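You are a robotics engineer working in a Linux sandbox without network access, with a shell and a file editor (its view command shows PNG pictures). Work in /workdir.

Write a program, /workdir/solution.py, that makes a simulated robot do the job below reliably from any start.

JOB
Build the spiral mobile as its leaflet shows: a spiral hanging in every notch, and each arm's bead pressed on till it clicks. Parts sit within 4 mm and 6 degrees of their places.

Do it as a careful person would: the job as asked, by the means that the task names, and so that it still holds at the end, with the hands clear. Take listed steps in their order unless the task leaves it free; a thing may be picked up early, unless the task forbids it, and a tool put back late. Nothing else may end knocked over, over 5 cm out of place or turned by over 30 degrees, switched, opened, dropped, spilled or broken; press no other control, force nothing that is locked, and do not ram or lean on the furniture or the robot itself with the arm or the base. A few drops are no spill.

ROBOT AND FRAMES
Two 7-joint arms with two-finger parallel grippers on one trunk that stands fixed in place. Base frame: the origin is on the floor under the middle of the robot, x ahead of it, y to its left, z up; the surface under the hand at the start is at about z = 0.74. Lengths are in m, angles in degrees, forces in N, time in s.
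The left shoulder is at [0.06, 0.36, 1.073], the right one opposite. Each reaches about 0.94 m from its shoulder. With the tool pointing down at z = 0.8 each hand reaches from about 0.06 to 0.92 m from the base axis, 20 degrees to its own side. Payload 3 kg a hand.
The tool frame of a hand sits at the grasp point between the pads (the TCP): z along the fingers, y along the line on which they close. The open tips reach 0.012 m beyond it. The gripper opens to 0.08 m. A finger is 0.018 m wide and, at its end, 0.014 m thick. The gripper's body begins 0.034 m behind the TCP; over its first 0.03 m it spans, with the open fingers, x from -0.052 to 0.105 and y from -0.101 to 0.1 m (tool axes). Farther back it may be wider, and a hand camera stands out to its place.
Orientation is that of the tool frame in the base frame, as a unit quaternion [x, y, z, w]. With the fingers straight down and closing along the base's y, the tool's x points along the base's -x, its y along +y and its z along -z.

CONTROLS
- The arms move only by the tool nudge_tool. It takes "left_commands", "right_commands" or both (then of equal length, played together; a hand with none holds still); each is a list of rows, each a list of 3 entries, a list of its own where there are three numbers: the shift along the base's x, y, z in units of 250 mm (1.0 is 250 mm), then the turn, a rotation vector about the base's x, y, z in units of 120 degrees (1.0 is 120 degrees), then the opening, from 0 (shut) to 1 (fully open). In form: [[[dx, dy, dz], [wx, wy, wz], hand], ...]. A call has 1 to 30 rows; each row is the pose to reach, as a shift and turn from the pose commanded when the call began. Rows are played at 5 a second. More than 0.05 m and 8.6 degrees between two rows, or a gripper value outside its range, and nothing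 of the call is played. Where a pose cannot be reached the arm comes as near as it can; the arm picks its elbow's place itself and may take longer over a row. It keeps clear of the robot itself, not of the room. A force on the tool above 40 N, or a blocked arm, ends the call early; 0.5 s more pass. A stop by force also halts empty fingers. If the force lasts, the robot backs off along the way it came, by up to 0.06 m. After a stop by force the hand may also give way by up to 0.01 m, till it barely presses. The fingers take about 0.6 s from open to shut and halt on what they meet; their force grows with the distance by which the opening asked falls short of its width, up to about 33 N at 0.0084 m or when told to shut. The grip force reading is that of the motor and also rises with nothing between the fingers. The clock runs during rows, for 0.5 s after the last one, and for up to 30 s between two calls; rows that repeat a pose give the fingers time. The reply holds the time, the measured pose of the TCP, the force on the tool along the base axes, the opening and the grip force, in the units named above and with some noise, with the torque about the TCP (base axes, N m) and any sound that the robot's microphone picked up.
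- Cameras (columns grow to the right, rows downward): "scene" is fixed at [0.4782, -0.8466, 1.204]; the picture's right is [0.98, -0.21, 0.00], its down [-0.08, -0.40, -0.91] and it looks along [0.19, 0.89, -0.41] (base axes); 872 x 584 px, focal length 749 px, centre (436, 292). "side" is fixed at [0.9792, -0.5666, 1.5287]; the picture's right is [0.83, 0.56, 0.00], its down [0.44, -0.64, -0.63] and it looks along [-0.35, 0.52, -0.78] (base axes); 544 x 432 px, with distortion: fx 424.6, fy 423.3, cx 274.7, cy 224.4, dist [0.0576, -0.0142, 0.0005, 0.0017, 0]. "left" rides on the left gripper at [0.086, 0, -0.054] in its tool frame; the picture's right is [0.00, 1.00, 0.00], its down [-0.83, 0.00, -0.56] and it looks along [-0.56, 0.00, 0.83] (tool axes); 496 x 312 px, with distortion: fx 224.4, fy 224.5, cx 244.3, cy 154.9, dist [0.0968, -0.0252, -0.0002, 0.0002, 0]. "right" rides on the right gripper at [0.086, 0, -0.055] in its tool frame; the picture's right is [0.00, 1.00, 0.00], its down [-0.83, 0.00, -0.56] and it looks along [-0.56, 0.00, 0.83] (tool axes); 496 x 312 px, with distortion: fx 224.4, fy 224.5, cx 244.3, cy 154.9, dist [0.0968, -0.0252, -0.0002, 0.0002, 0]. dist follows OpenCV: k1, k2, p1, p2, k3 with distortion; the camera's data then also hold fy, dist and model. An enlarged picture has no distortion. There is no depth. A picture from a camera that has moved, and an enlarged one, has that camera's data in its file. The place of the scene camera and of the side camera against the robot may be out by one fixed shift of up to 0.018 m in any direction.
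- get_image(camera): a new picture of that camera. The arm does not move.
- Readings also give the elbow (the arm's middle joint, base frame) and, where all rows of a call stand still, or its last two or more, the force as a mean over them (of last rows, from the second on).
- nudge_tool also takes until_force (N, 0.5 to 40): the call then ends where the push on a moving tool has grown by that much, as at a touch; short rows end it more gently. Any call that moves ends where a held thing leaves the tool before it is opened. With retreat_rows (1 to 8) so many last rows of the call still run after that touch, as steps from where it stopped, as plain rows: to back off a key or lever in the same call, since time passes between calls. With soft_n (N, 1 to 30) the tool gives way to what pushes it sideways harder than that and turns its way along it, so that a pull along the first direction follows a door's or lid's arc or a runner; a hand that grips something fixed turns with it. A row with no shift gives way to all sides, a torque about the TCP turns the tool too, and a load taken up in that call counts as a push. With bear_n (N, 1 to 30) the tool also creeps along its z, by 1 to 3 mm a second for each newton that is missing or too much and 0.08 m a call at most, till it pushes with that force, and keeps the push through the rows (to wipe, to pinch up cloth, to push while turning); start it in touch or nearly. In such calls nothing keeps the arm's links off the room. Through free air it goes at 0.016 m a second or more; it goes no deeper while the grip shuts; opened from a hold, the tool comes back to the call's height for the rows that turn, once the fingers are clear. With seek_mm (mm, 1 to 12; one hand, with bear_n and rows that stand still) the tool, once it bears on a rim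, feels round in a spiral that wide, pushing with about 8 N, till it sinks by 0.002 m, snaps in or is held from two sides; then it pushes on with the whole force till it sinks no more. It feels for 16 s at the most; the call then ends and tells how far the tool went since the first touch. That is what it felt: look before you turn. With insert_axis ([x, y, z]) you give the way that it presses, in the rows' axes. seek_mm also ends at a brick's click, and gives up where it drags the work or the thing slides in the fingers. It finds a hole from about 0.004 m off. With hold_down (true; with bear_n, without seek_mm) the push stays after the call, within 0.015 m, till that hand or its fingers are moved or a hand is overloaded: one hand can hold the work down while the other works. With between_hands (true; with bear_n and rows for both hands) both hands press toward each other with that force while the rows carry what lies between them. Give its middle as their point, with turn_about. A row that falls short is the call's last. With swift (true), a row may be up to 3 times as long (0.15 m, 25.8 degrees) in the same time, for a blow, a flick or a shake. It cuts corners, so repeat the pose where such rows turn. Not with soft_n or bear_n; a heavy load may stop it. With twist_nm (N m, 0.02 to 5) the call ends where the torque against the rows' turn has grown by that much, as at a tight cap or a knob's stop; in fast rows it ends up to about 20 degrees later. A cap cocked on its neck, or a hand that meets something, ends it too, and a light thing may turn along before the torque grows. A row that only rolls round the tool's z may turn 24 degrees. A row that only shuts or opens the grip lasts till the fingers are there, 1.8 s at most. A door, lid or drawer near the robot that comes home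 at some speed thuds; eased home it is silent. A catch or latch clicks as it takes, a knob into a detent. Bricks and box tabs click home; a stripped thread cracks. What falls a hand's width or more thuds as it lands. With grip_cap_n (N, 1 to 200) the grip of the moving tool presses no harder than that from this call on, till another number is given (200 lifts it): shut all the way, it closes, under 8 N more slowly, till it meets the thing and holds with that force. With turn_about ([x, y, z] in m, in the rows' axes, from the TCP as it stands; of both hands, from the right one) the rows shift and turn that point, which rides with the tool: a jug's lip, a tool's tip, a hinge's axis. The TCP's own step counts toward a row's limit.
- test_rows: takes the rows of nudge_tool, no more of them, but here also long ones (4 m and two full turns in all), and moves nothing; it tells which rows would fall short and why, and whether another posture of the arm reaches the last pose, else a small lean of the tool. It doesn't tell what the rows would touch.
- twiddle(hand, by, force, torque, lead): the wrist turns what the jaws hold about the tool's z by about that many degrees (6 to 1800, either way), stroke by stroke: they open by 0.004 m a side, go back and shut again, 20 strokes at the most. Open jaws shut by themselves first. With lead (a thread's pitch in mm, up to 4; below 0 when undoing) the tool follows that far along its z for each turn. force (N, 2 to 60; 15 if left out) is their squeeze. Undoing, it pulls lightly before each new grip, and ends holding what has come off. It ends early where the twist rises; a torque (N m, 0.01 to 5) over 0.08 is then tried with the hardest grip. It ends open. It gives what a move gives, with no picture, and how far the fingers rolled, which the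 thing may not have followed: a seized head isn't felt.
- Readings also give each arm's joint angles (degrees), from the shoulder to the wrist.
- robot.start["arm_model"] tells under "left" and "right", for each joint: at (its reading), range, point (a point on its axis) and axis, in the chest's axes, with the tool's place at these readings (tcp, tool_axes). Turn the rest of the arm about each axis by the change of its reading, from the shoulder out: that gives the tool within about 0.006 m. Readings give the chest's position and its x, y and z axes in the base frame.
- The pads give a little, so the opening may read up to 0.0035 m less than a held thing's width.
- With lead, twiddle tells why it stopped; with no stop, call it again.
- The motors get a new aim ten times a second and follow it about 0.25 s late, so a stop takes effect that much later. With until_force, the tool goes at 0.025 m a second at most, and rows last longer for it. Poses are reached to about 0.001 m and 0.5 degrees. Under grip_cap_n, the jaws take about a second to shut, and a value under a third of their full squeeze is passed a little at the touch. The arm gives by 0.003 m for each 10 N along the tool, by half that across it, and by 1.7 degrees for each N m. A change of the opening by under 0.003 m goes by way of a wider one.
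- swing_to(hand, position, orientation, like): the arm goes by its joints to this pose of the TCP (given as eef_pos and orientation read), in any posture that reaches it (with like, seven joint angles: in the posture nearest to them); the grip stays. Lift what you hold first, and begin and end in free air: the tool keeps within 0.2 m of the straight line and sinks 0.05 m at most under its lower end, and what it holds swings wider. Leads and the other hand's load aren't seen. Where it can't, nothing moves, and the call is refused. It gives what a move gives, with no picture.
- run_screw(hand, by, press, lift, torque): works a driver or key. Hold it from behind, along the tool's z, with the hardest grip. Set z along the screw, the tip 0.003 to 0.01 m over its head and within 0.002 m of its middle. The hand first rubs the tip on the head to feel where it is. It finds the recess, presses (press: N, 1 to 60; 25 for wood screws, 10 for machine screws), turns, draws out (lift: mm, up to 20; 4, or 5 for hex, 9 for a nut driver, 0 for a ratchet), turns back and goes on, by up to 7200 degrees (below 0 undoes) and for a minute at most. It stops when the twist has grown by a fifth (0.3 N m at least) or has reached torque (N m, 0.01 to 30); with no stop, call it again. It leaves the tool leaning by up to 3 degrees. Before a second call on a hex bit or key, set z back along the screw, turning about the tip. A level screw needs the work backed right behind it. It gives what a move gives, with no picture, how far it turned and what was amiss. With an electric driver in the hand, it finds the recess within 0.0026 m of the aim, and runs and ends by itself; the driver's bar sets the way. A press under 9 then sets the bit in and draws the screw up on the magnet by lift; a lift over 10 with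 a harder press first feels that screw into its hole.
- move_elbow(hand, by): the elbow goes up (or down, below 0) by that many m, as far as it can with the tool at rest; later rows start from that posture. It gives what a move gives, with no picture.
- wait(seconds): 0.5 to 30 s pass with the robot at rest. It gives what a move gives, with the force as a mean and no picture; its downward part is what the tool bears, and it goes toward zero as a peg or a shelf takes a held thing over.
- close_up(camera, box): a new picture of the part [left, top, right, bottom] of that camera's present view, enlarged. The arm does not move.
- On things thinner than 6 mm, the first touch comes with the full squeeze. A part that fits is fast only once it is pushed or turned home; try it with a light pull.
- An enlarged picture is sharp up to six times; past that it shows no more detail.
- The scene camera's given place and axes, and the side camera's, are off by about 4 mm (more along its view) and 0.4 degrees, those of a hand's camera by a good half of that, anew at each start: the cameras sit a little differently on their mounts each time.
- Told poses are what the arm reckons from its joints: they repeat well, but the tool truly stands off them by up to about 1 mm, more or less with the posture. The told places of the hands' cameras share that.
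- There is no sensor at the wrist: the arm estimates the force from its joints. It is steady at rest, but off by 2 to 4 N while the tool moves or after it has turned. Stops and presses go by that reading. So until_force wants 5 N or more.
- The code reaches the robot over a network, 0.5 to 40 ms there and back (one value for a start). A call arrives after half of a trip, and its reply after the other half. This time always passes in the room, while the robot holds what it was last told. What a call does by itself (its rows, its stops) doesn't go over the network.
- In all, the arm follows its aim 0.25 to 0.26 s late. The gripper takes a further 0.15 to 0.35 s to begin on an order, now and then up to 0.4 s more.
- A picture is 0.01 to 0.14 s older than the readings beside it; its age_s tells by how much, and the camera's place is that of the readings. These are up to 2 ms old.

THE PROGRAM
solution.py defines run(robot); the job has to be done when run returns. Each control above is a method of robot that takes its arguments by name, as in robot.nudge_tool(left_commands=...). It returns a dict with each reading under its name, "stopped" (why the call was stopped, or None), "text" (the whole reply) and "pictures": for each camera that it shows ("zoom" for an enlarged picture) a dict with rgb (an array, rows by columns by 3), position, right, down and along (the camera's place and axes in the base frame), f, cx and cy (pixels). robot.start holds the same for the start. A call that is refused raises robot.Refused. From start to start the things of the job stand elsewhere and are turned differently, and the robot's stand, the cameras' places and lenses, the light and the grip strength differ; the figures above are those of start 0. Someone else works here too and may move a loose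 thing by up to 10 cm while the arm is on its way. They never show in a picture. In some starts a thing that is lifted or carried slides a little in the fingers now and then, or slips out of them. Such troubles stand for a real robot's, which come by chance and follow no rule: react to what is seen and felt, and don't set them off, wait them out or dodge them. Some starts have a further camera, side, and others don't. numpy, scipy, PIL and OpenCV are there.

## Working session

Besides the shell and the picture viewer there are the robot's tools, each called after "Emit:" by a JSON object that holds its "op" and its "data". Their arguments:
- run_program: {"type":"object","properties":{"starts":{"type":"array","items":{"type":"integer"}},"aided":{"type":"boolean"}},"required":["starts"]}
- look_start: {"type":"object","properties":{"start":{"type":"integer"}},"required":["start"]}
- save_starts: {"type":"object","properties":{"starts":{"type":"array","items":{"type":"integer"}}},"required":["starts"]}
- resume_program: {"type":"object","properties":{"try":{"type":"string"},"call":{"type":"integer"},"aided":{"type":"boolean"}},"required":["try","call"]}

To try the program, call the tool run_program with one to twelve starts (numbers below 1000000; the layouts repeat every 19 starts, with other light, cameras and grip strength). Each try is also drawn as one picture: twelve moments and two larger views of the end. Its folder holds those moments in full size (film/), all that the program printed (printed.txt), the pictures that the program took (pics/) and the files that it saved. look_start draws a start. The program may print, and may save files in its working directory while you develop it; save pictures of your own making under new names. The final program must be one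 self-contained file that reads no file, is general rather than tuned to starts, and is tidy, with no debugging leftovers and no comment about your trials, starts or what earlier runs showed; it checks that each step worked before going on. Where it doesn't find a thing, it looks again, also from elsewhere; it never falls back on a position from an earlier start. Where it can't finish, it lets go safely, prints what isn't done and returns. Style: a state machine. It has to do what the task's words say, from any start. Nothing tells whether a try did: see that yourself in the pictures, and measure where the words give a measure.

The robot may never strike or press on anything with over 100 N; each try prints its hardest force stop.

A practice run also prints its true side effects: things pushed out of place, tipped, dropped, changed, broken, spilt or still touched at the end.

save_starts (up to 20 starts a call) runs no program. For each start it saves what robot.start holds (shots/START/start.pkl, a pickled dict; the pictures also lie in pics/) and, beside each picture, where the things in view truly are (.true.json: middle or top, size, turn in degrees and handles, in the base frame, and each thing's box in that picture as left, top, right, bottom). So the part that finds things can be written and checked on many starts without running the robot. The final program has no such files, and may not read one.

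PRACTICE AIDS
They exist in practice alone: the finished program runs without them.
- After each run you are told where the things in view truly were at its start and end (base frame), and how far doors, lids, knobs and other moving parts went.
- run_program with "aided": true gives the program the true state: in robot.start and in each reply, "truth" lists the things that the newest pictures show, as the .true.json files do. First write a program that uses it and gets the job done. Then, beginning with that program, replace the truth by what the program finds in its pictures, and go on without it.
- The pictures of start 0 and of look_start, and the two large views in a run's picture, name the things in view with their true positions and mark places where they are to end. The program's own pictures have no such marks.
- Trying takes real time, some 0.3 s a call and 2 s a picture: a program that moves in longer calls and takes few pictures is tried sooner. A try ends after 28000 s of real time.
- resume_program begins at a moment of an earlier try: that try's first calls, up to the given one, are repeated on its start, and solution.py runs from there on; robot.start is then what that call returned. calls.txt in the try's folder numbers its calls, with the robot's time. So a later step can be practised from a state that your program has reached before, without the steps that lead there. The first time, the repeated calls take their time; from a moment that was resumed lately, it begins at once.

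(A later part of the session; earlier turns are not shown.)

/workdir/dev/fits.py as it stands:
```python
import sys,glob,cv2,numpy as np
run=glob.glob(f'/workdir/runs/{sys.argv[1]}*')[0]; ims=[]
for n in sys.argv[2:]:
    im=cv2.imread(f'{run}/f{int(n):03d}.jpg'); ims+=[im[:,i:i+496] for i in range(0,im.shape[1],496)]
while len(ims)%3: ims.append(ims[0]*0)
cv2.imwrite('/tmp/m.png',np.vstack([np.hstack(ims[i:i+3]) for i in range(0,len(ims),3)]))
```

```bash
cd /workdir && sed -n 1,300p src/i_steps.py
```

```text
# ---------------------------------------------------------------- the leaflet's steps

class State(Enum):
    SURVEY = "finding the parts"
    SEARCH = "finding a part again"
    CLEAR = "making room for the mobile"
    POST = "the post in the foot"
    HUB = "the hub on the post"
    ARMS = "the arms in the hub"
    INNER = "the inner spirals"
    OUTER = "the outer spirals"
    BEADS = "the beads"
    CHECK = "checking the arms"
    FINISH = "standing the mobile upright"
    DONE = "done"


# The arms in the order in which they come round in each step, so that the purple one ends in front.
ROUNDS = {State.ARMS: (0, 3, 2, 1), State.INNER: (0, 3, 2, 1), State.OUTER: (1, 0, 3, 2), State.BEADS: (2, 1, 0, 3)}
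MISSES = np.array([[0, 0], [0, 1], [0, -1], [1, 0], [-1, 0], [0, 2], [0, -2]])


def station_yaws(k):
    """The hub's yaw with arm k pointing at the robot, and after it others that leave more room at the sides."""
    return [180 - 90 * k + aside for aside in (0, -45, 45, -25, 25, -65, 65)]


def coloured(classes, colour, points):
    """The share of these points that has the colour, in the view that shows least of it."""
    return min(seen.share(seen.colour[colour], points) for seen in classes)


class Builder(Workshop):
    def __init__(self, robot):
        super().__init__(robot)
        self.upright, self.misses, self.sought = False, Counter(), set()
        self.clicked, self.unchecked, self.mended = set(), set(), set()

    def open_work(self):
        """For each state, what is left of it."""
        mobile = self.mobile
        if self.place is None:
            return {State.SURVEY: [None]}
        done = {State.ARMS: mobile.arms, State.BEADS: mobile.beads,
                State.INNER: {k for k, notch in mobile.spirals if notch == "inner"},
                State.OUTER: {k for k, notch in mobile.spirals if notch == "outer"}}
        busy = any(hand.held for hand in self.hands)
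        work = {State.SEARCH: [name for name in PARTS if self.missing(name) and name not in self.sought and not busy],
                State.CLEAR: [] if mobile.post or self.right.held else self.in_the_way(),
                State.POST: [None] * (mobile.post is None), State.HUB: [None] * (mobile.hub is None),
                **{state: [k for k in order if k not in done[state]] for state, order in ROUNDS.items()},
                State.CHECK: sorted(self.unchecked & mobile.beads), State.FINISH: [None] * (not self.upright)}
        return {state: left for state, left in work.items() if left}

    def in_the_way(self):
        return [thing for thing in self.world.things if thing.kind != "post"
                and (in_the_way(thing, self.mobile.foot.p, self.place) or not self.movable(thing))]

    def survey(self, _):
        world, uncalibrated = self.world, list(self.hands)
        for hand in self.hands:
            self.visit(hand, OUTLOOKS[0])
            hand.white = hand.white * table_colour(hand.look()) / 128
        for outlooks in (OUTLOOKS[:4], OUTLOOKS[4:7], OUTLOOKS[7:]):
            for hand in self.hands:
                self.park(self.other(hand))
                for outlook in outlooks:
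                    self.visit(hand, outlook)
                    if hand in uncalibrated and hand.calibrate():
                        uncalibrated.remove(hand)
                    self.observe(hand, mapping=True)
            if world.foot() and world.leaflet and all(len(world.named(name)) >= count for name, count in PARTS.items()):
                break
        self.park(self.right)
        if world.foot() is None:
            raise Trouble("the foot is not to be seen")
        self.plan()

    def plan(self):
        world = self.world
        world.mobile = Mobile(world.foot())
        world.floor.finish(world.things, world.mobile.foot, world.leaflet)
        self.place = choose_place(self.right.chain, world.floor, world.things, world.mobile.foot, world.leaflet)

    def recover(self, name):
        """A part that isn't found now is looked for again when its turn comes."""
        self.search(name)
        if self.missing(name):
            self.sought.add(name)

    def clear(self, thing):
        if not self.free(thing, anyhow):
            raise Trouble(f"the {thing.name} can't be moved")

    def look_down_on(self, point, far):
        """Brings the right hand's camera over a point, as straight above it as the arm can."""
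        hand = self.right
        self.park(self.left)
        bearing = azimuth_of(point - hand.chain.shoulder)
        for aside, tilt in product((0, -20, 20), (34, 22, 10)):
            R = lean(bearing + aside, tilt, True)
            goal = Pose(point - R @ hand.camera(Z * far), R)
            q = hand.chain.posture(goal)
            if q is not None and hand.clearance(q, self.world.obstacles()) > 0.02:
                return self.travel(hand, goal, q)
        raise Trouble("the right hand can't look down there")

    def view_socket(self):
        hand, mobile = self.right, self.mobile
        hand.grip(OPEN)
        for _ in range(3):
            self.look_down_on(mobile.foot.p, 0.19)
            view = self.look(hand, mobile.foot.p, 0.025)
            foot, support = fit_pose(socket_outline, mobile.foot, (0.002, 0.002, 0.003), (0, 0, 6), [view])
            if support > 0.7:
                mobile.foot = flat(view.on_level(view.project(foot.p), mobile.foot.p[2]), foot.yaw)
                return
            for foot in find_feet(Classes(self.look(hand))):
                mobile.foot = foot.pose
        raise Trouble("the foot isn't where it was seen")

    def view_post(self):
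        """Finds the standing post, and with it the foot."""
        hand, mobile = self.right, self.mobile
        hand.grip(OPEN)
        for aside in ((-0.08, 0, 0), (0, -0.08, 0), (0, 0.08, 0)):
            self.look_down_on(mobile.foot.p + aside, 0.36)
            near = [post for post in find_standing_posts(Classes(self.look(hand))) if norm(post.pose.p - mobile.post.p) < 0.15]
            if near:
                return mobile.stand(max(near, key=lambda post: post.merit).pose)
        mobile.post = None
        raise Trouble("the post doesn't stand in the foot")

    def drawn(self, tool, spin, share=1.0):
        """Where a tool that grips the post is once the foot has gone that share of the way to its place, turning by spin."""
        foot = self.mobile.foot.p
        return flat(foot + (self.place - foot) * share, spin * share) * tool.shifted(-foot)

    def way_in(self, post):
        """The best way round to seat the held post and then draw the foot to its place by a low grip."""
        chain, mobile, world, ways = self.right.chain, self.mobile, self.world, []
        obstacles = np.vstack([body_of([thing for thing in world.things + [world.leaflet] if thing and thing.kind != "post"]), TRUNK])
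        for quarter in range(4):
            seat = mobile.seat_of_post() * flat((0, 0, 0), 90 * quarter)
            tool = seat * post.pose.inverse()
            if hand_gap(tool, 0.045, obstacles) < 0.008 or chain.posture(tool.shifted(Z * 0.06), tool) is None:
                continue
            for spin in (0, 30, -30, 60, -60):
                paths = ([tool] + [self.drawn(Pose([*tool.p[:2], height], tool.R), spin, share) for share in np.linspace(0, 1, 6)]
                         for height in TABLE + np.arange(0.08, 0.13, 0.005))
                paths = (path + [path[-1].shifted(-path[-1].R[:, 2] * 0.06)] for path in paths)
                path = next((path for path in paths if all(hand_gap(pose, 0.045, obstacles) > 0.008 for pose in path)), None)
                q = path and chain.posture(tool.shifted(Z * 0.06), *path)
                if q is not None and links_gap(chain.links(q)[1], obstacles) > 0.05:
                    height = path[1].p[2]
                    ways.append((min(chain.margin(q), 25) - 1000 * max(height, TABLE + 0.095) - abs(spin) / 4, seat, q, height, spin))
                    break
        return max(ways, key=lambda way: way[0])[1:] if ways else None

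    def lower_home(self, hand, tool, depth, slack):
        """Lowers the held part by its joint's depth to this pose of the tool, feeling for the way in if it must."""
        hand.go(tool.shifted(Z * (depth + 0.004 + slack)))
        hand.step(-Z * (depth + 0.008 + 2 * slack), pace=0.003, touch=8)
        if hand.pose.p[2] > tool.p[2] + 0.003:
            hand.seek(-Z, 12, 4)
        if abs(hand.pose.p[2] - tool.p[2]) > slack:
            raise Trouble(f"the {hand.held.name} doesn't go home")

    def set_post(self, _):
        hand, mobile = self.right, self.mobile
        if not hand.held:
            self.view_socket()
        self.fetch(hand, "post", accept=self.way_in)
        way = self.way_in(hand.held)
        if way is None:
            raise Trouble("the hand can't bring the post to the socket")
        seat, q, height, spin = way
        self.travel(hand, (seat * hand.held.pose.inverse()).shifted(Z * 0.06), q)
        self.inspect(hand)
        try:
            with suppress(Slip):
                self.lower_home(hand, seat * hand.held.pose.inverse(), SOCKET_DEPTH, 0.01)
        except Trouble:
            hand.step(Z * 0.05, pace=0.01)
            raise
        hand.grip(0.035)
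        mobile.post = mobile.seat_of_post()
        try:
            self.draw_foot(hand, height, spin)
        finally:
            hand.grip(0.045)
            hand.step(-hand.pose.R[:, 2] * 0.06, pace=0.012)

    def draw_foot(self, hand, height, spin):
        """Grips the seated post low down, so that the foot doesn't tip, and draws it to the mobile's place."""
        way = self.place - self.mobile.foot.p
        if norm(way) > 0.005:
            hand.go(Pose([*hand.pose.p[:2], height], hand.pose.R), touch=8)
            hand.grip(0)
            start = hand.pose
            try:
                hand.step(self.drawn(start, spin).p - start.p + unit(way) * 0.005, Z * spin, pace=0.005)
                hand.step(-unit(way) * 0.005, pace=0.002)
            finally:
                post = hand.pose * start.inverse() * self.mobile.post
                self.mobile.stand(flat([*post.p[:2], self.mobile.post.p[2]], post.yaw))

    def set_hub(self, _):
        hand, mobile = self.right, self.mobile
        if not hand.held:
            self.view_post()
        self.fetch(hand, "hub")
        ways = []
        for quarter in range(4):
            tool = mobile.seat_of_hub() * flat((0, 0, 0), 90 * quarter) * hand.held.pose.inverse()
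            q = hand.chain.posture(tool.shifted(Z * 0.06), tool.shifted(Z * 0.05 - heading(tool.yaw) * 0.05), tool)
            if q is not None:
                ways.append((abs(q[6]), tool, q))
        if not ways:
            raise Trouble("the hand can't bring the hub to the post")
        _, tool, q = min(ways, key=lambda way: way[0])
        self.travel(hand, tool.shifted(Z * 0.06), q)
        views = []
        for side in (1, -1):
            hand.go(tool.shifted(Z * 0.05 - heading(tool.yaw) * 0.045 + heading(tool.yaw + 90) * side * 0.03))
            views.append(self.look(hand, mobile.post(SIGNS * POST / 2), 0.015))
        post, support = fit_pose(standing_post_outline, mobile.post, (0.004, 0.004, 0.0006), (2, 2, 5), views, None, mobile.foot)
        if support < 0.4:
            raise Trouble("the post isn't where it was seen")
        mobile.stand(post)
        hand.go(tool.shifted(Z * 0.05))
        self.inspect(hand)
        seat = flat(mobile.seat_of_hub().p, hand.load.pose.yaw + wrap(post.yaw - hand.load.pose.yaw, 90))
        tool = seat * hand.held.pose.inverse()
        with suppress(Slip), self.leaving(hand, tool.shifted(Z * 0.08)):
            self.lower_home(hand, tool, HUB_DEPTH, 0.004)
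            hand.grip(0.072)
        mobile.hub = flat(seat.p, wrap(seat.yaw + 90, 90) - 90 - 90 * ROUNDS[State.ARMS][0])
        try:
            self.view_hub(hand)
        except Trouble:
            mobile.hub = None
            raise

    def watch_hub(self):
        """Brings the left hand's camera to where it sees the hub from the front, and gives the hub's pose from there."""
        hand, hub = self.left, self.mobile.hub
        R = lean(azimuth_of(hub.p - hand.chain.shoulder), 20)
        goal = Pose(hub.p - R @ hand.camera(Z * 0.36), R)
        if norm(goal.p - hand.pose.p) > 0.04:
            self.travel(hand, goal)
        seen = self.fit_hub([self.look(hand, hub(SIGNS * HUB / 2), 0.02)], (0.006, 0.006, 0.0003), (2, 2, 2))
        if seen is None:
            raise Trouble("the hub can't be watched")
        return seen

    def fit_arm(self, k):
        hand, mobile = self.right, self.mobile
        self.fetch(hand, "arm", [facing - 90 * k for facing in (-90, -120, -60, -150, 180)])
        tool = mobile.seat_of_arm(k) * hand.held.pose.inverse()
        inward = heading(mobile.arm(k).yaw)
        above = tool.shifted(Z * 0.07 - inward * 0.02)
        q = hand.chain.posture(above, tool.shifted(-inward * 0.03), tool.shifted(inward * 0.01))
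        self.travel(hand, above, q)
        views = []
        for side in (1, -1):
            hand.go(above.shifted(np.cross(Z, inward) * side * 0.045))
            views.append(self.look(hand, mobile.hub(SIGNS * HUB / 2), 0.012))
        hub = self.fit_hub(views, (0.004, 0.004, 0.001), (2, 2, 3))
        if hub is None:
            raise Trouble("the hub isn't where it was seen")
        mobile.settle(hub)
        hand.go(above)
        self.inspect(hand)
        with suppress(Slip):
            self.insert_arm(k)
        hand.grip(0.024)
        mobile.arms.add(k)
        mobile.settle(hub)
        hand.step(Z * 0.07, pace=0.012)
        self.seat_arm(k)

    def insert_arm(self, k):
        """The post gives way too easily for a miss to be felt, so the left hand's camera watches the hub."""
        hand = self.right
        seat = self.mobile.seat_of_arm(k) * self.correction("arm")
        home, inward = seat * hand.held.pose.inverse(), seat.R[:, 0]

        def at(depth):
            return home.shifted(inward * (depth - BORE_DEPTH))

        def pushed():
            return (self.watch_hub().p - unpushed.p) @ inward

        hand.go(at(-0.009).shifted(Z * 0.01))
        hand.go(at(-0.004))
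        unpushed = self.watch_hub()
        try:
            hand.go(at(0.006), pace=0.002, touch=10)
            if pushed() > 0.003:
```

```bash
cd /workdir && sed -n 301,580p src/i_steps.py
```

```text
                hand.wiggle(inward, 0.0018)
            if pushed() > 0.004 or hand.go(at(BORE_DEPTH + 0.001), pace=0.002, touch=10) or pushed() > 0.009:
                self.misses["arm"] += 1
                raise Trouble("the arm doesn't go into the hub")
        except Trouble:
            hand.go(at(-0.025), pace=0.003)
            raise

    def correction(self, kind):
        """The shift across its way in with which a part is tried; one that has worked is kept."""
        return Pose(np.r_[0, MISSES[self.misses[kind] % len(MISSES)] * 0.001])

    def seat_arm(self, k):
        """Looks whether arm k is right in; if not, pushes it home by its pin, with the side of a finger."""
        hand, mobile = self.right, self.mobile
        stands = [hand.pose.shifted(heading(mobile.arm(k).yaw + 90) * aside) for aside in (0.04, -0.04)]
        for _ in range(5):
            stand = stands[0]
            hand.go(stand)
            self.view_hub(hand)
            try:
                arm = self.view_arm(hand, k, [stand])[0]
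            except Trouble:
                stands.pop(0)
                if stands:
                    continue
                mobile.arms.remove(k)
                raise
            inward = heading(arm.yaw)
            short = (mobile.arm(k).p - arm.p) @ inward
            if short < 0.002:
                return
            touching = Pose(arm.p - stand.R @ [-0.009, hand.aim / 2 + 0.007, 0.002], stand.R)
            above = touching.shifted(Z * 0.05 - inward * 0.008)
            hand.go(above)
            with self.leaving(hand, above):
                hand.go(touching.shifted(-inward * 0.008))
                hand.go(touching.shifted(inward * (short + 0.002)), pace=0.002, touch=8)
                hand.go(touching.shifted(-inward * 0.005), pace=0.003)

    def view_arm(self, hand, k, stands):
        """Measures arm k from these poses of the hand. Gives its pose, and the views."""
        mobile, views = self.mobile, []
        for stand in stands:
            hand.go(stand)
            views.append(self.look(hand, mobile.arm(k)(corners((0, 0.093), (0,), (0, -0.018))), 0.014))
        parts = [part for part in mobile.parts() if part.kind in ("spiral", "bead")]
        outline = lambda eye: arm_outline(eye, ARM_LEN - BORE_DEPTH - 0.003)
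        guess = mobile.arm(k)
        arm, support = fit_pose(outline, guess, (0.005, 0.004, 0.002), (0, 3, 4), views, body_of(parts), guess * Pose(X * 0.1))
        if support < 0.4:
            raise Trouble("an arm isn't where it should be")
        return arm, views

    def stands(self, k):
        """The left hand's pose before the tip of arm k, and those to the left and right that it looks from."""
        arm = self.mobile.arm(k)
        R, inward = lean(arm.yaw, 90, True), heading(arm.yaw)
        return [Pose(arm.p - inward * back + np.cross(Z, inward) * side - Z * 0.01, R)
                for back, side in ((0.065, 0), (0.045, 0.06), (0.045, -0.06))]

    def come_to_arm(self, k):
        """Brings the left hand, level, before arm k; measures the arm, and what the hand holds."""
        hand = self.left
        front, *sides = self.stands(k)
        self.travel(hand, sides[0], hand.chain.posture(*sides, front, front.shifted(front.R[:, 2] * 0.14 - Z * 0.045)))
        if hand.held and hand.held.kind == "spiral":
            self.inspect(hand)
        arm = self.view_arm(hand, k, sides)[0]
        if hand.held:
            hand.go(front)
            self.inspect(hand)
        return arm

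    def find_ring(self, arm, views, notch, colour):
        """The spiral that was hung toward this notch, wherever on the arm it has ended; None if there is none."""
        classes, best, best_merit = [Classes(view) for view in views], None, 1.15
        for aside in (0, -1, 1, -2, 2, -3, -4, -5, -6, -7):
            along = NOTCH[notch] + 0.008 * aside
            if along > 0 and best_merit < 1.35:
                guess = hanging(arm, along)
                ring, support = fit_pose(ring_outline, guess, (0.001, 0.001, 0.005), (10, 4, 2), views,
                                         carried(arm, BODIES["arm"]), guess * Pose(X * RING_R))
                coil = ring(corners(-COIL_FROM - np.arange(0.002, 0.012, 0.002), np.linspace(-0.006, 0.006, 5), (0,)))
                merit = support + coloured(classes, colour, coil) - 0.2 * (aside != 0)
                if merit > best_merit:
                    best, best_merit = Thing("spiral", ring, colour), merit
        return best

    def thread(self, arm, notch, first):
        """Leads the held spiral's ring along the arm from the first place on, and leaves it in the notch."""
        hand = self.left
        level, upright = Pose(R=lean(arm.yaw, 90, True)), Pose(R=hanging(arm, 0).R @ hand.held.pose.R.T)
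        R, ring = level.toward(upright, min(1, 20 / (norm(turn_of(upright.R @ level.R.T)) + 1e-6))).R, hand.held

        def ring_at(along, drop=0.0):
            return Pose(arm(X * along) - Z * drop - R @ ring.pose.p, R)

        with suppress(Slip), self.leaving(hand, ring_at(-0.05, 0.004), 0.046):
            for along in first:
                hand.go(ring_at(along), pace=0.015)
            if hand.go(ring_at(NOTCH[notch]), pace=0.008, touch=8):
                raise Trouble(f"the ring of the {ring.name} caught on the arm")
            hand.go(ring_at(NOTCH[notch], 0.008), pace=0.002)
            hand.grip(0.046)

    def true_up(self, k, notch, measured=None):
        """Sees that the spiral hangs straight in its notch; if it doesn't, takes it once more and sets it there."""
        hand, colour = self.left, COLOURS[k] if notch == "outer" else "orange"
        front, *sides = self.stands(k)
        for tries_left in (2, 1, 0):
            arm, views = measured or self.view_arm(hand, k, sides)
            spiral, measured = self.find_ring(arm, views, notch, colour), None
            hand.go(front)
            if spiral is None:
                self.mobile.spirals.discard((k, notch))
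                raise Trouble(f"the {colour} spiral doesn't hang on its arm")
            along = arm.inverse()(spiral.pose(X * RING_R))[0]
            twist = wrap(azimuth_of(spiral.pose.R[:, 2]) - arm.yaw, 180)
            if abs(along - NOTCH[notch]) < 0.002 and abs(twist) < 6 or not tries_left:
                return
            tool = Pose(spiral.pose(-X * 0.045), turn(Z * np.clip(twist, -12, 12) / 2) @ front.R)
            hand.grip(0.046)
            hand.go(tool.shifted(-front.R[:, 2] * (along + 0.05)))
            hand.go(tool, pace=0.01)
            hand.grip(0, SQUEEZE["spiral"][0])
            hand.held = spiral.at(hand.pose.inverse() * spiral.pose)
            self.thread(arm, notch, [along])

    def hang(self, k, notch, name):
        self.fetch(self.left, name, station_yaws(k))
        self.turn_to(station_yaws(k)[0])
        self.park(self.right)
        self.thread(self.come_to_arm(k), notch, (-0.035, -0.012))
        self.mobile.spirals.add((k, notch))
        self.true_up(k, notch)

    def hang_inner(self, k):
        self.hang(k, "inner", "orange spiral")

    def hang_outer(self, k):
        self.hang(k, "outer", f"{COLOURS[k]} spiral")

    @contextmanager
    def holding_hub(self, k):
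        """Turns arm k to the front, where the right hand holds the hub against presses along it."""
        self.turn_to(station_yaws(k)[0])
        self.grip_hub(quarters=[k])
        try:
            yield
        finally:
            self.release_hub()

    def press_bead(self, k):
        hand, mobile = self.left, self.mobile
        self.fetch(hand, f"{COLOURS[k]} bead", station_yaws(k))
        with self.holding_hub(k):
            arm = self.come_to_arm(k)
            home = bead_seat(arm.shifted(Z * 0.0005) * self.correction("bead")) * hand.held.pose.inverse()
            inward, clicks = arm.R[:, 0], hand.link.clicks
            hand.go(home.shifted(-inward * 0.03))
            hand.go(home.shifted(-inward * (PIN_LEN + 0.003)))
            with suppress(Slip), self.leaving(hand, home.shifted(-inward * 0.06), 0.04):
                if self.press_on(home, inward):
                    hand.grip(0.04)
            if not hand.held:
                mobile.beads.add(k)
                self.unchecked.add(k)
                if hand.link.clicks > clicks:
                    self.clicked.add(k)
                return self.true_arm(k)
        self.misses["bead"] += 1
        self.put_back(hand)
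        raise Trouble(f"the {COLOURS[k]} bead missed its pin")

    def press_on(self, home, inward):
        """Presses the held bead against its pin till it clicks. Tells whether the pin has gone into it."""
        hand = self.left
        clicks, bead = hand.link.clicks, hand.held
        for overtravel in (0.009, 0.009, 0.012, 0.015):
            hand.press(home.p + inward * overtravel)
            if hand.link.clicks > clicks:
                break
            seen, support = hand.load.fitted(*SLID_PLAY[1], [hand.look(extent(hand.load), 0.012)], hand.pose)
            if support < 0.3 or norm(seen.p - home(bead.pose.p)) > 0.004:
                return False
            # The pin is in, but askew: a new grip lets the bead come straight.
            hand.grip(0.026)
            hand.grip(0)
            hand.held = bead
        return True

    def true_arm(self, k, crept=False):
        """With the hub held: presses the bead till it has clicked and the arm is home, and trues the outer spiral."""
        hand, mobile = self.left, self.mobile
        front, *sides = self.stands(k)
        for overtravel in (0.006, 0.009, 0.012, None):
            arm, views = self.view_arm(hand, k, sides)
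            bead = fit_bead(Thing("bead", bead_seat(arm), COLOURS[k]), (0.001, 0.001, 0.004), views)[0]
            hand.go(front)
            if coloured(map(Classes, views), COLOURS[k], bead(SIGNS * 0.004)) < 0.5:
                mobile.beads.discard(k)
                self.clicked.discard(k)
                raise Trouble(f"the {COLOURS[k]} bead isn't on its pin")
            inward, clicks = arm.R[:, 0], hand.link.clicks
            short = (bead_seat(mobile.arm(k)).p - bead.p) @ inward
            if k in self.clicked and short < 0.003 and not crept or overtravel is None:
                break
            crept = False
            touching = Pose(bead.p - inward * (BEAD_R + 0.012), front.R)
            hand.grip(0.002)
            with self.leaving(hand, touching.shifted(-inward * 0.04)):
                hand.go(touching.shifted(-inward * 0.006))
                hand.press(touching.p + inward * (max(short, 0) + overtravel))
            if hand.link.clicks > clicks:
                self.clicked.add(k)
        self.unchecked.discard(k)
        self.true_up(k, "outer", (arm, views))

    def check_arm(self, k):
        with self.holding_hub(k):
            self.come_to_arm(k)
            self.true_arm(k, True)

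    def finish(self, _):
        """Stands the mobile upright, and looks from above whether an arm has crept out of the hub."""
        hand, mobile = self.right, self.mobile
        self.turn_to(station_yaws(ROUNDS[State.BEADS][-1])[0])
        self.look_down_on(mobile.hub.p, 0.22)
        self.view_hub(hand)
        for k in set(range(4)) - self.mended:
            bead = Thing("bead", bead_seat(mobile.arm(k)), COLOURS[k])
            seen, support = fit_bead(bead, (0.0005, 0.004, 0.004), [self.look(hand, bead.pose.p, 0.025)])
            if support < 0.3 or (bead.pose.p - seen.p) @ mobile.arm(k).R[:, 0] > 0.0008:
                self.unchecked.add(k)
        self.mended |= self.unchecked
        self.upright = not self.unchecked

    def let_go(self):
        """Lays down whatever is held, and brings both hands to rest."""
        for hand in sorted(self.hands, key=lambda hand: norm(hand.pose.p - self.place) if self.place is not None else 0):
            for _ in range(3):
                try:
                    if hand.held:
                        self.put_back(hand)
                    self.park(hand)
                    break
                except Exception as trouble:
                    print(f"While letting go: {trouble}.")

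    def run(self):
        steps = {State.SURVEY: self.survey, State.SEARCH: self.recover, State.CLEAR: self.clear, State.POST: self.set_post,
                 State.HUB: self.set_hub, State.ARMS: self.fit_arm, State.INNER: self.hang_inner,
                 State.OUTER: self.hang_outer, State.BEADS: self.press_bead, State.CHECK: self.check_arm,
                 State.FINISH: self.finish}
        tries, failures = Counter(), 0
        while failures < 9:
            state, left = next(iter(self.open_work().items()), (State.DONE, None))
            stage = state, len(self.mobile.parts()) if self.mobile else 0
            tries[stage] += 1
            if state is State.DONE or tries[stage] > 25:
                break
            self.sought = set(filter(self.missing, self.sought))
            try:
                with suppress(Detour):
                    steps[state](left[0])
                failures = 0
            except Exception as trouble:
                print(f"Trouble with {state.value}: {trouble}.")
                failures, self.shaken = failures + 1, True
                if failures % 3 == 0:
                    self.let_go()
        self.let_go()
        undone = [state.value for state in self.open_work() if state is not State.SEARCH]
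        undone += [f"the click of the {COLOURS[k]} bead" for k in (self.mobile.beads if self.mobile else set()) - self.clicked]
        print("Not done: " + "; ".join(undone) + "." if undone else "The mobile is built.")


def run(robot):
    Builder(robot).run()
```

```bash
cd /workdir && sed -n 55,160p runs/042_start71/log.txt | cut -c1-220 | head -110; ls runs/042_start71 | head -30
```

```text
[44] t=67 swing r swing_to<swing<cross_to<travel p=[0.5502, 0.0046, 0.867] F=[-1.4, 2.1, 0.2] o=0.0801 q=[41, 26, -9, 133, -22, -14, -159]  
   fit 2 view_socket<set_post sup=1.00 p=[0.5828 0.0297 0.77  ] yaw=-4.2 d=[0.9 1.9 0. ] r=[ 0.   0.  -1.7] 
== take ['right', 'post', True] real=68
[46] t=70 swing r swing_to<swing<cross_to<travel p=[0.7011, -0.0915, 0.8655] F=[-1.4, 2.2, 0.8] o=0.0801 q=[38, 36, -20, 110, -49, 8, -103]  
   fit 3 close_in<take<fetch<set_post sup=0.99 p=[ 0.7027 -0.0897  0.749 ] yaw=0.0 d=[ 0.  -0.3 -0.3] r=[0. 0. 0.] 
[49] t=72 nudge r grip<take<fetch<set_post p=[0.7009, -0.0912, 0.8656] F=[-1.1, 2.2, 0.2] o=0.0399 q=[38, 36, -20, 110, -49, 7, -103]  
[50] t=73 nudge r step<go<take<fetch p=[0.7029, -0.0895, 0.8162] F=[-1.9, 0.7, 0.7] o=0.0399 q=[41, 44, -24, 107, -51, 2, -96]  
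[51] t=76 nudge r step<go<take<fetch p=[0.7027, -0.0898, 0.7732] F=[-0.1, 0.5, -0.1] o=0.0399 q=[43, 50, -27, 104, -52, -1, -92] stopped in row 3 (right hand): the force on the tool changed by as much as was asked; the  
[52] t=77 nudge r step<go<leaving<take p=[0.7028, -0.089, 0.8056] F=[0.0, 0.1, -0.9] o=0.0399 q=[42, 45, -24, 106, -52, 2, -94]  
   trouble in take the fingers met something above the post
   trouble in set_post the fingers met something above the post
!! Trouble with the post in the foot: the fingers met something above the post.
== search ['post'] real=77
[53] t=80 nudge r grip<examine<search<recover p=[0.7029, -0.0892, 0.8055] F=[0.0, 0.0, -0.9] o=0.0801 q=[42, 45, -24, 106, -52, 2, -94]  
[54] t=81 nudge r step<travel<travel<examine p=[0.7027, -0.0891, 0.8259] F=[1.7, 0.3, -2.1] o=0.0801 q=[40, 42, -22, 107, -52, 4, -97]  
[55] t=83 swing r swing_to<swing<cross_to<travel p=[0.6433, -0.1144, 0.9195] F=[1.5, 0.8, -1.2] o=0.0801 q=[13, 20, 9, 122, -8, 20, -174]  
[58] t=87 swing r swing_to<swing<cross_to<travel p=[0.7631, -0.1207, 0.8972] F=[-0.6, 0.4, -0.6] o=0.0801 q=[12, 44, 10, 81, -8, 52, -180]  
[60] t=90 swing r swing_to<swing<cross_to<travel p=[0.7037, -0.105, 0.8939] F=[1.2, 0.4, -0.7] o=0.0801 q=[18, 37, 4, 91, -1, 53, -77]  
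[61] t=93 swing r swing_to<swing<cross_to<travel p=[0.6426, -0.0993, 0.892] F=[3.3, -1.1, -0.6] o=0.0801 q=[23, 31, 0, 101, 5, 55, 27]  
   EXAM 4 post views=3: [ 0.702 -0.089  0.748] yaw=175 askew=0
== set_post [None] real=95
[63] t=102 swing r swing_to<swing<cross_to<travel p=[0.6272, -0.0542, 0.8618] F=[0.5, -0.9, 0.1] o=0.0801 q=[29, 29, -1, 117, -8, 21, -67]  
[64] t=106 swing r swing_to<swing<cross_to<travel p=[0.5509, 0.0058, 0.8662] F=[0.7, 0.3, -1.5] o=0.0801 q=[43, 27, -12, 132, -30, -14, -151]  
   fit 5 view_socket<set_post sup=1.00 p=[0.5827 0.0293 0.77  ] yaw=-4.2 d=[-0.1 -0.4  0. ] r=[ 0.   0.  -0.1] 
== take ['right', 'post', True] real=101
[66] t=108 swing r swing_to<swing<cross_to<travel p=[0.7018, -0.0894, 0.8657] F=[0.3, 1.2, 0.3] o=0.0801 q=[14, 35, 8, 107, -53, 19, -108]  
   fit 6 close_in<take<fetch<set_post sup=0.91 p=[ 0.7015 -0.0891  0.7476] yaw=174.5 d=[-0.   0.4  0.2] r=[-0.1  0.   0. ] 
[69] t=110 nudge r grip<take<fetch<set_post p=[0.7017, -0.0894, 0.8658] F=[0.0, 2.1, -0.2] o=0.0399 q=[14, 35, 7, 107, -53, 19, -108]  
[70] t=111 nudge r step<go<take<fetch p=[0.7014, -0.0893, 0.8157] F=[1.0, 0.4, -0.4] o=0.0399 q=[17, 41, 4, 104, -57, 16, -103]  
[71] t=114 nudge r step<go<take<fetch p=[0.7019, -0.0892, 0.7714] F=[-0.3, 1.1, 0.9] o=0.0399 q=[20, 47, 0, 101, -61, 14, -98] stopped in row 3 (right hand): the force on the tool changed by as much as was asked; the  
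[72] t=115 nudge r step<go<leaving<take p=[0.7013, -0.0889, 0.8058] F=[-0.5, -0.1, -0.7] o=0.0399 q=[17, 42, 3, 104, -58, 15, -102]  
   trouble in take the fingers met something above the post
   trouble in set_post the fingers met something above the post
!! Trouble with the post in the foot: the fingers met something above the post.
== search ['post'] real=111
[73] t=118 nudge r grip<examine<search<recover p=[0.7014, -0.089, 0.8055] F=[0.2, -0.5, -1.1] o=0.0801 q=[17, 42, 3, 104, -58, 15, -102]  
[74] t=119 nudge r step<travel<travel<examine p=[0.7011, -0.0889, 0.8247] F=[-0.7, 0.9, -0.7] o=0.0801 q=[16, 40, 5, 105, -56, 17, -104]  
[75] t=121 swing r swing_to<swing<cross_to<travel p=[0.6413, -0.1143, 0.9204] F=[0.3, 1.3, -0.9] o=0.0801 q=[13, 20, 10, 123, -8, 20, -174]  
[78] t=125 swing r swing_to<swing<cross_to<travel p=[0.7627, -0.121, 0.8977] F=[-0.2, 1.2, -1.0] o=0.0801 q=[11, 44, 10, 81, -8, 52, -180]  
[80] t=128 swing r swing_to<swing<cross_to<travel p=[0.7027, -0.1043, 0.894] F=[1.1, -0.3, -0.3] o=0.0801 q=[18, 37, 4, 91, -1, 53, -77]  
[81] t=131 swing r swing_to<swing<cross_to<travel p=[0.6416, -0.0984, 0.8922] F=[1.2, -1.3, -1.0] o=0.0801 q=[23, 31, 0, 101, 5, 55, 27]  
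   EXAM 7 post views=3: [ 0.702 -0.089  0.749] yaw=175 askew=1
== set_post [None] real=127
[83] t=140 swing r swing_to<swing<cross_to<travel p=[0.6272, -0.0543, 0.8618] F=[1.1, 0.0, -0.7] o=0.0801 q=[30, 29, -2, 117, -7, 21, -67]  
[84] t=142 swing r swing_to<swing<cross_to<travel p=[0.551, 0.0055, 0.8662] F=[-0.9, -0.4, -0.1] o=0.0801 q=[41, 26, -9, 132, -24, -14, -157]  
   fit 8 view_socket<set_post sup=1.00 p=[0.5828 0.0294 0.77  ] yaw=-4.2 d=[0.1 0.2 0. ] r=[0.  0.  0.1] 
== take ['right', 'post', True] real=134
[86] t=146 swing r swing_to<swing<cross_to<travel p=[0.7017, -0.0895, 0.8652] F=[-1.2, 1.5, 0.2] o=0.0801 q=[26, 35, -3, 106, -20, 22, -135]  
   fit 9 close_in<take<fetch<set_post sup=0.91 p=[ 0.7027 -0.0894  0.7487] yaw=175.2 d=[ 0.   0.1 -1.1] r=[-0.1 -0.  -0. ] 
[89] t=148 nudge r grip<take<fetch<set_post p=[0.7017, -0.0896, 0.8652] F=[-0.8, 1.1, 0.2] o=0.0399 q=[26, 35, -3, 106, -20, 22, -135]  
[90] t=148 nudge r step<go<take<fetch p=[0.7025, -0.0893, 0.8155] F=[0.2, 0.7, -0.2] o=0.0399 q=[26, 41, -4, 105, -21, 18, -132]  
[91] t=151 nudge r step<go<take<fetch p=[0.7025, -0.0888, 0.7713] F=[-1.0, 0.1, 1.5] o=0.0399 q=[27, 47, -5, 102, -23, 15, -130] stopped in row 3 (right hand): the force on the tool changed by as much as was asked; the  
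[92] t=152 nudge r step<go<leaving<take p=[0.7021, -0.09, 0.8051] F=[0.6, -0.4, -1.1] o=0.0399 q=[26, 42, -4, 104, -23, 17, -131]  
   trouble in take the fingers met something above the post
   trouble in set_post the fingers met something above the post
!! Trouble with the post in the foot: the fingers met something above the post.
== search ['post'] real=144
[93] t=155 nudge r grip<examine<search<recover p=[0.7022, -0.0899, 0.8054] F=[-0.1, -0.2, -0.4] o=0.0801 q=[26, 42, -4, 104, -23, 17, -131]  
[94] t=156 nudge r step<travel<travel<examine p=[0.7024, -0.09, 0.8248] F=[-0.9, 0.2, -0.7] o=0.0801 q=[25, 40, -3, 105, -23, 19, -132]  
[95] t=158 swing r swing_to<swing<cross_to<travel p=[0.6433, -0.1148, 0.9205] F=[-0.6, -0.1, -0.3] o=0.0801 q=[14, 20, 9, 122, -8, 20, -174]  
[98] t=161 swing r swing_to<swing<cross_to<travel p=[0.7636, -0.1211, 0.8978] F=[-0.5, 0.7, 0.3] o=0.0801 q=[12, 44, 10, 81, -8, 52, -180]  
[100] t=164 swing r swing_to<swing<cross_to<travel p=[0.7037, -0.1047, 0.8938] F=[-0.6, -0.4, 0.5] o=0.0801 q=[17, 38, 6, 90, -2, 54, -76]  
[101] t=167 swing r swing_to<swing<cross_to<travel p=[0.6434, -0.0992, 0.8918] F=[0.8, -2.6, -1.2] o=0.0801 q=[23, 31, 0, 100, 5, 56, 27]  
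   EXAM 10 post views=3: [ 0.701 -0.09   0.752] yaw=175 askew=4
== set_post [None] real=160
[103] t=175 swing r swing_to<swing<cross_to<travel p=[0.628, -0.0538, 0.8612] F=[0.8, -1.0, -0.3] o=0.0801 q=[30, 29, -2, 116, -7, 21, -68]  
[104] t=178 swing r swing_to<swing<cross_to<travel p=[0.5509, 0.006, 0.8667] F=[0.2, -0.4, -0.7] o=0.0801 q=[42, 27, -10, 132, -25, -14, -156]  
   fit 11 view_socket<set_post sup=1.00 p=[0.5829 0.0294 0.77  ] yaw=-4.2 d=[ 0.1 -0.   0. ] r=[ 0.  0. -0.] 
== roll ['post'] real=165
== relay ['post'] real=165
== take ['right', 'post', False] real=166
[106] t=182 swing r swing_to<swing<cross_to<travel p=[0.649, -0.0465, 0.854] F=[-0.8, -0.5, 0.3] o=0.0801 q=[33, 32, -6, 114, -12, 16, -64]  
[107] t=185 swing r swing_to<swing<cross_to<travel p=[0.6863, -0.0889, 0.8631] F=[-0.6, -1.2, -0.1] o=0.0801 q=[23, 38, 0, 96, 0, 47, 28]  
   fit 12 close_in<take<relay<free sup=0.89 p=[ 0.7013 -0.0902  0.7521] yaw=175.4 d=[ 0.   0.6 -0.2] r=[-0.1 -0.   0. ] 
[110] t=187 nudge r grip<take<relay<free p=[0.6866, -0.0885, 0.8635] F=[0.1, -2.0, 0.9] o=0.0399 q=[23, 38, 0, 96, 0, 47, 28]  
[111] t=188 nudge r step<go<take<relay p=[0.6863, -0.089, 0.8136] F=[0.2, -1.8, 0.3] o=0.0399 q=[23, 43, 0, 95, 0, 42, 28]  
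[112] t=191 nudge r step<go<take<relay p=[0.6863, -0.0885, 0.754] F=[0.3, 0.7, 1.9] o=0.0399 q=[24, 50, 0, 93, 0, 38, 28]  
[113] t=192 nudge r grip<take<relay<free p=[0.6861, -0.0893, 0.754] F=[-0.2, 0.2, 0.5] o=0.0173 q=[24, 50, 0, 92, 0, 38, 28]  
[114] t=194 nudge r step<go<leaving<take p=[0.6865, -0.0886, 0.8035] F=[0.3, -0.8, -2.1] o=0.0173 q=[24, 44, 0, 95, 0, 41, 28]  
[115] t=196 nudge r step<travel<travel<lay_down p=[0.6861, -0.0886, 0.863] F=[-0.2, -0.5, -1.9] o=0.0173 q=[23, 38, 0, 96, 0, 47, 28]  
[116] t=198 nudge r glide<cross_to<travel<travel p=[0.6668, -0.0865, 0.8636] F=[0.4, 0.2, -0.6] o=0.0173 q=[19, 35, 6, 100, -5, 45, 2]  
[117] t=203 nudge r step<go<lay_down<relay p=[0.6663, -0.0862, 0.7544] F=[0.4, 0.3, 1.0] o=0.0173 q=[20, 47, 4, 97, -6, 36, 3]  
[118] t=204 nudge r grip<lay_down<relay<free p=[0.6661, -0.0862, 0.7531] F=[-1.3, -0.1, -0.6] o=0.0354 q=[20, 48, 4, 97, -6, 36, 3]  
[119] t=207 nudge r step<go<leaving<lay_down p=[0.667, -0.0868, 0.8636] F=[-1.4, -0.4, -1.0] o=0.0354 q=[19, 35, 6, 100, -5, 45, 2]  
== search ['post'] real=187
[120] t=209 nudge r grip<examine<search<recover p=[0.6662, -0.0863, 0.8634] F=[-0.7, -0.8, -0.7] o=0.0797 q=[19, 35, 6, 100, -5, 45, 2]  
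[121] t=212 swing r swing_to<swing<cross_to<travel p=[0.6481, -0.0935, 0.892] F=[-0.4, 1.6, -0.1] o=0.0797 q=[17, 26, 8, 113, -6, 32, -86]  
[122] t=215 swing r swing_to<swing<cross_to<travel p=[0.6211, -0.1061, 0.9205] F=[-1.2, 2.1, -1.3] o=0.0797 q=[14, 18, 10, 126, -8, 19, -174]  
[125] t=218 swing r swing_to<swing<cross_to<travel p=[0.7413, -0.1135, 0.8978] F=[-2.3, 1.4, 0.6] o=0.0797 q=[13, 40, 8, 87, -6, 49, -181]  
[127] t=222 swing r swing_to<swing<cross_to<travel p=[0.6813, -0.0963, 0.8934] F=[-1.0, 0.3, 0.3] o=0.0797 q=[20, 34, 3, 96, 0, 51, -77]  
[128] t=225 swing r swing_to<swing<cross_to<travel p=[0.6203, -0.0876, 0.8925] F=[0.4, -0.1, -0.1] o=0.0797 q=[25, 29, 0, 104, 5, 54, 28]  
   EXAM 13 post views=3: [ 0.681 -0.08   0.748] yaw=119 askew=0
== set_post [None] real=207
[130] t=233 swing r swing_to<swing<cross_to<travel p=[0.6148, -0.0497, 0.8616] F=[-2.0, 0.6, 0.5] o=0.0797 q=[32, 28, -2, 119, -7, 20, -67]  
[131] t=236 swing r swing_to<swing<cross_to<travel p=[0.551, 0.0057, 0.8659] F=[-1.3, 2.8, -0.3] o=0.0797 q=[41, 26, -8, 132, -22, -14, -159]  
   fit 14 view_socket<set_post sup=1.00 p=[0.5829 0.0294 0.77  ] yaw=-4.2 d=[-0.1 -0.   0. ] r=[0. 0. 0.] 
== take ['right', 'post', True] real=213
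[133] t=240 swing r swing_to<swing<cross_to<travel p=[0.6809, -0.0794, 0.865] F=[-2.3, 1.5, -0.3] o=0.0797 q=[2, 35, 21, 111, -31, 18, -160]  
   fit 15 close_in<take<fetch<set_post sup=0.98 p=[ 0.6814 -0.0792  0.7483] yaw=118.9 d=[ 0.   0.1 -0.7] r=[ 0. -0.  0.] 
[136] t=242 nudge r grip<take<fetch<set_post p=[0.6808, -0.0793, 0.8655] F=[-2.5, 2.2, -1.0] o=0.0398 q=[2, 35, 21, 111, -31, 18, -160]  
[137] t=243 nudge r step<go<take<fetch p=[0.6815, -0.0789, 0.8164] F=[-1.5, 1.4, 0.0] o=0.0398 q=[5, 41, 17, 109, -34, 14, -157]  
[138] t=246 nudge r step<go<take<fetch p=[0.6809, -0.0788, 0.7555] F=[-0.1, 0.2, 1.4] o=0.0398 q=[9, 48, 12, 105, -38, 10, -154]  
[139] t=247 nudge r grip<take<fetch<set_post p=[0.6813, -0.0791, 0.755] F=[0.3, -0.1, 0.1] o=0.0173 q=[9, 48, 12, 105, -38, 10, -154]  
[140] t=249 nudge r step<go<leaving<take p=[0.6818, -0.0798, 0.8055] F=[-0.2, -0.4, -1.1] o=0.0173 q=[5, 42, 17, 108, -36, 14, -156]  
[141] t=251 nudge r step<travel<travel<set_post p=[0.6813, -0.0797, 0.8855] F=[0.0, 0.2, -1.3] o=0.0173 q=[0, 33, 24, 111, -30, 21, -162]  
[142] t=253 nudge r glide<cross_to<travel<travel p=[0.6445, -0.0425, 0.8892] F=[-0.3, -0.6, -0.7] o=0.0173 q=[-7, 36, 35, 107, 0, 36, -141]  
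calls.txt
ex004.pkl
ex007.pkl
ex010.pkl
ex013.pkl
ex071.pkl
ex072.pkl
ex099.pkl
f001.jpg
f002.jpg
f003.jpg
f004.jpg
f005.jpg
f006.jpg
f007.jpg
f008.jpg
f009.jpg
f010.jpg
f011.jpg
f012.jpg
f013.jpg
f014.jpg
f015.jpg
f016.jpg
f017.jpg
f018.jpg
f019.jpg
f020.jpg
f021.jpg
f022.jpg
```

```bash
cd /workdir && ls runs/042_start71/film runs/042_start71/pics | head -40; grep -n "^51\b\|^ *51[ .:]" runs/042_start71/calls.txt | cut -c1-400 | head -3; sed -n 60,70p runs/042_start71/log.txt | grep stopped | cut -c150-600; python3 dev/fits.py 042_start71 3 4 6 15
```

```text
runs/042_start71/film:
00_0s.png
01_55s.png
02_108s.png
03_178s.png
04_275s.png
05_426s.png
06_686s.png
07_844s.png
08_1040s.png
09_1280s.png
10_1574s.png
11_1866s.png

runs/042_start71/pics:
000_left.json
000_left.png
000_right.json
000_right.png
000_scene.json
000_scene.png
000_side.json
000_side.png
002_zoom.json
002_zoom.png
004_zoom.json
004_zoom.png
006_zoom.json
006_zoom.png
007_zoom.json
007_zoom.png
008_zoom.json
008_zoom.png
011_zoom.json
011_zoom.png
013_zoom.json
013_zoom.png
016_zoom.json
016_zoom.png
019_zoom.json
51:51 75.6 s nudge_tool
ght hand): the force on the tool changed by as much as was asked; the  
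```

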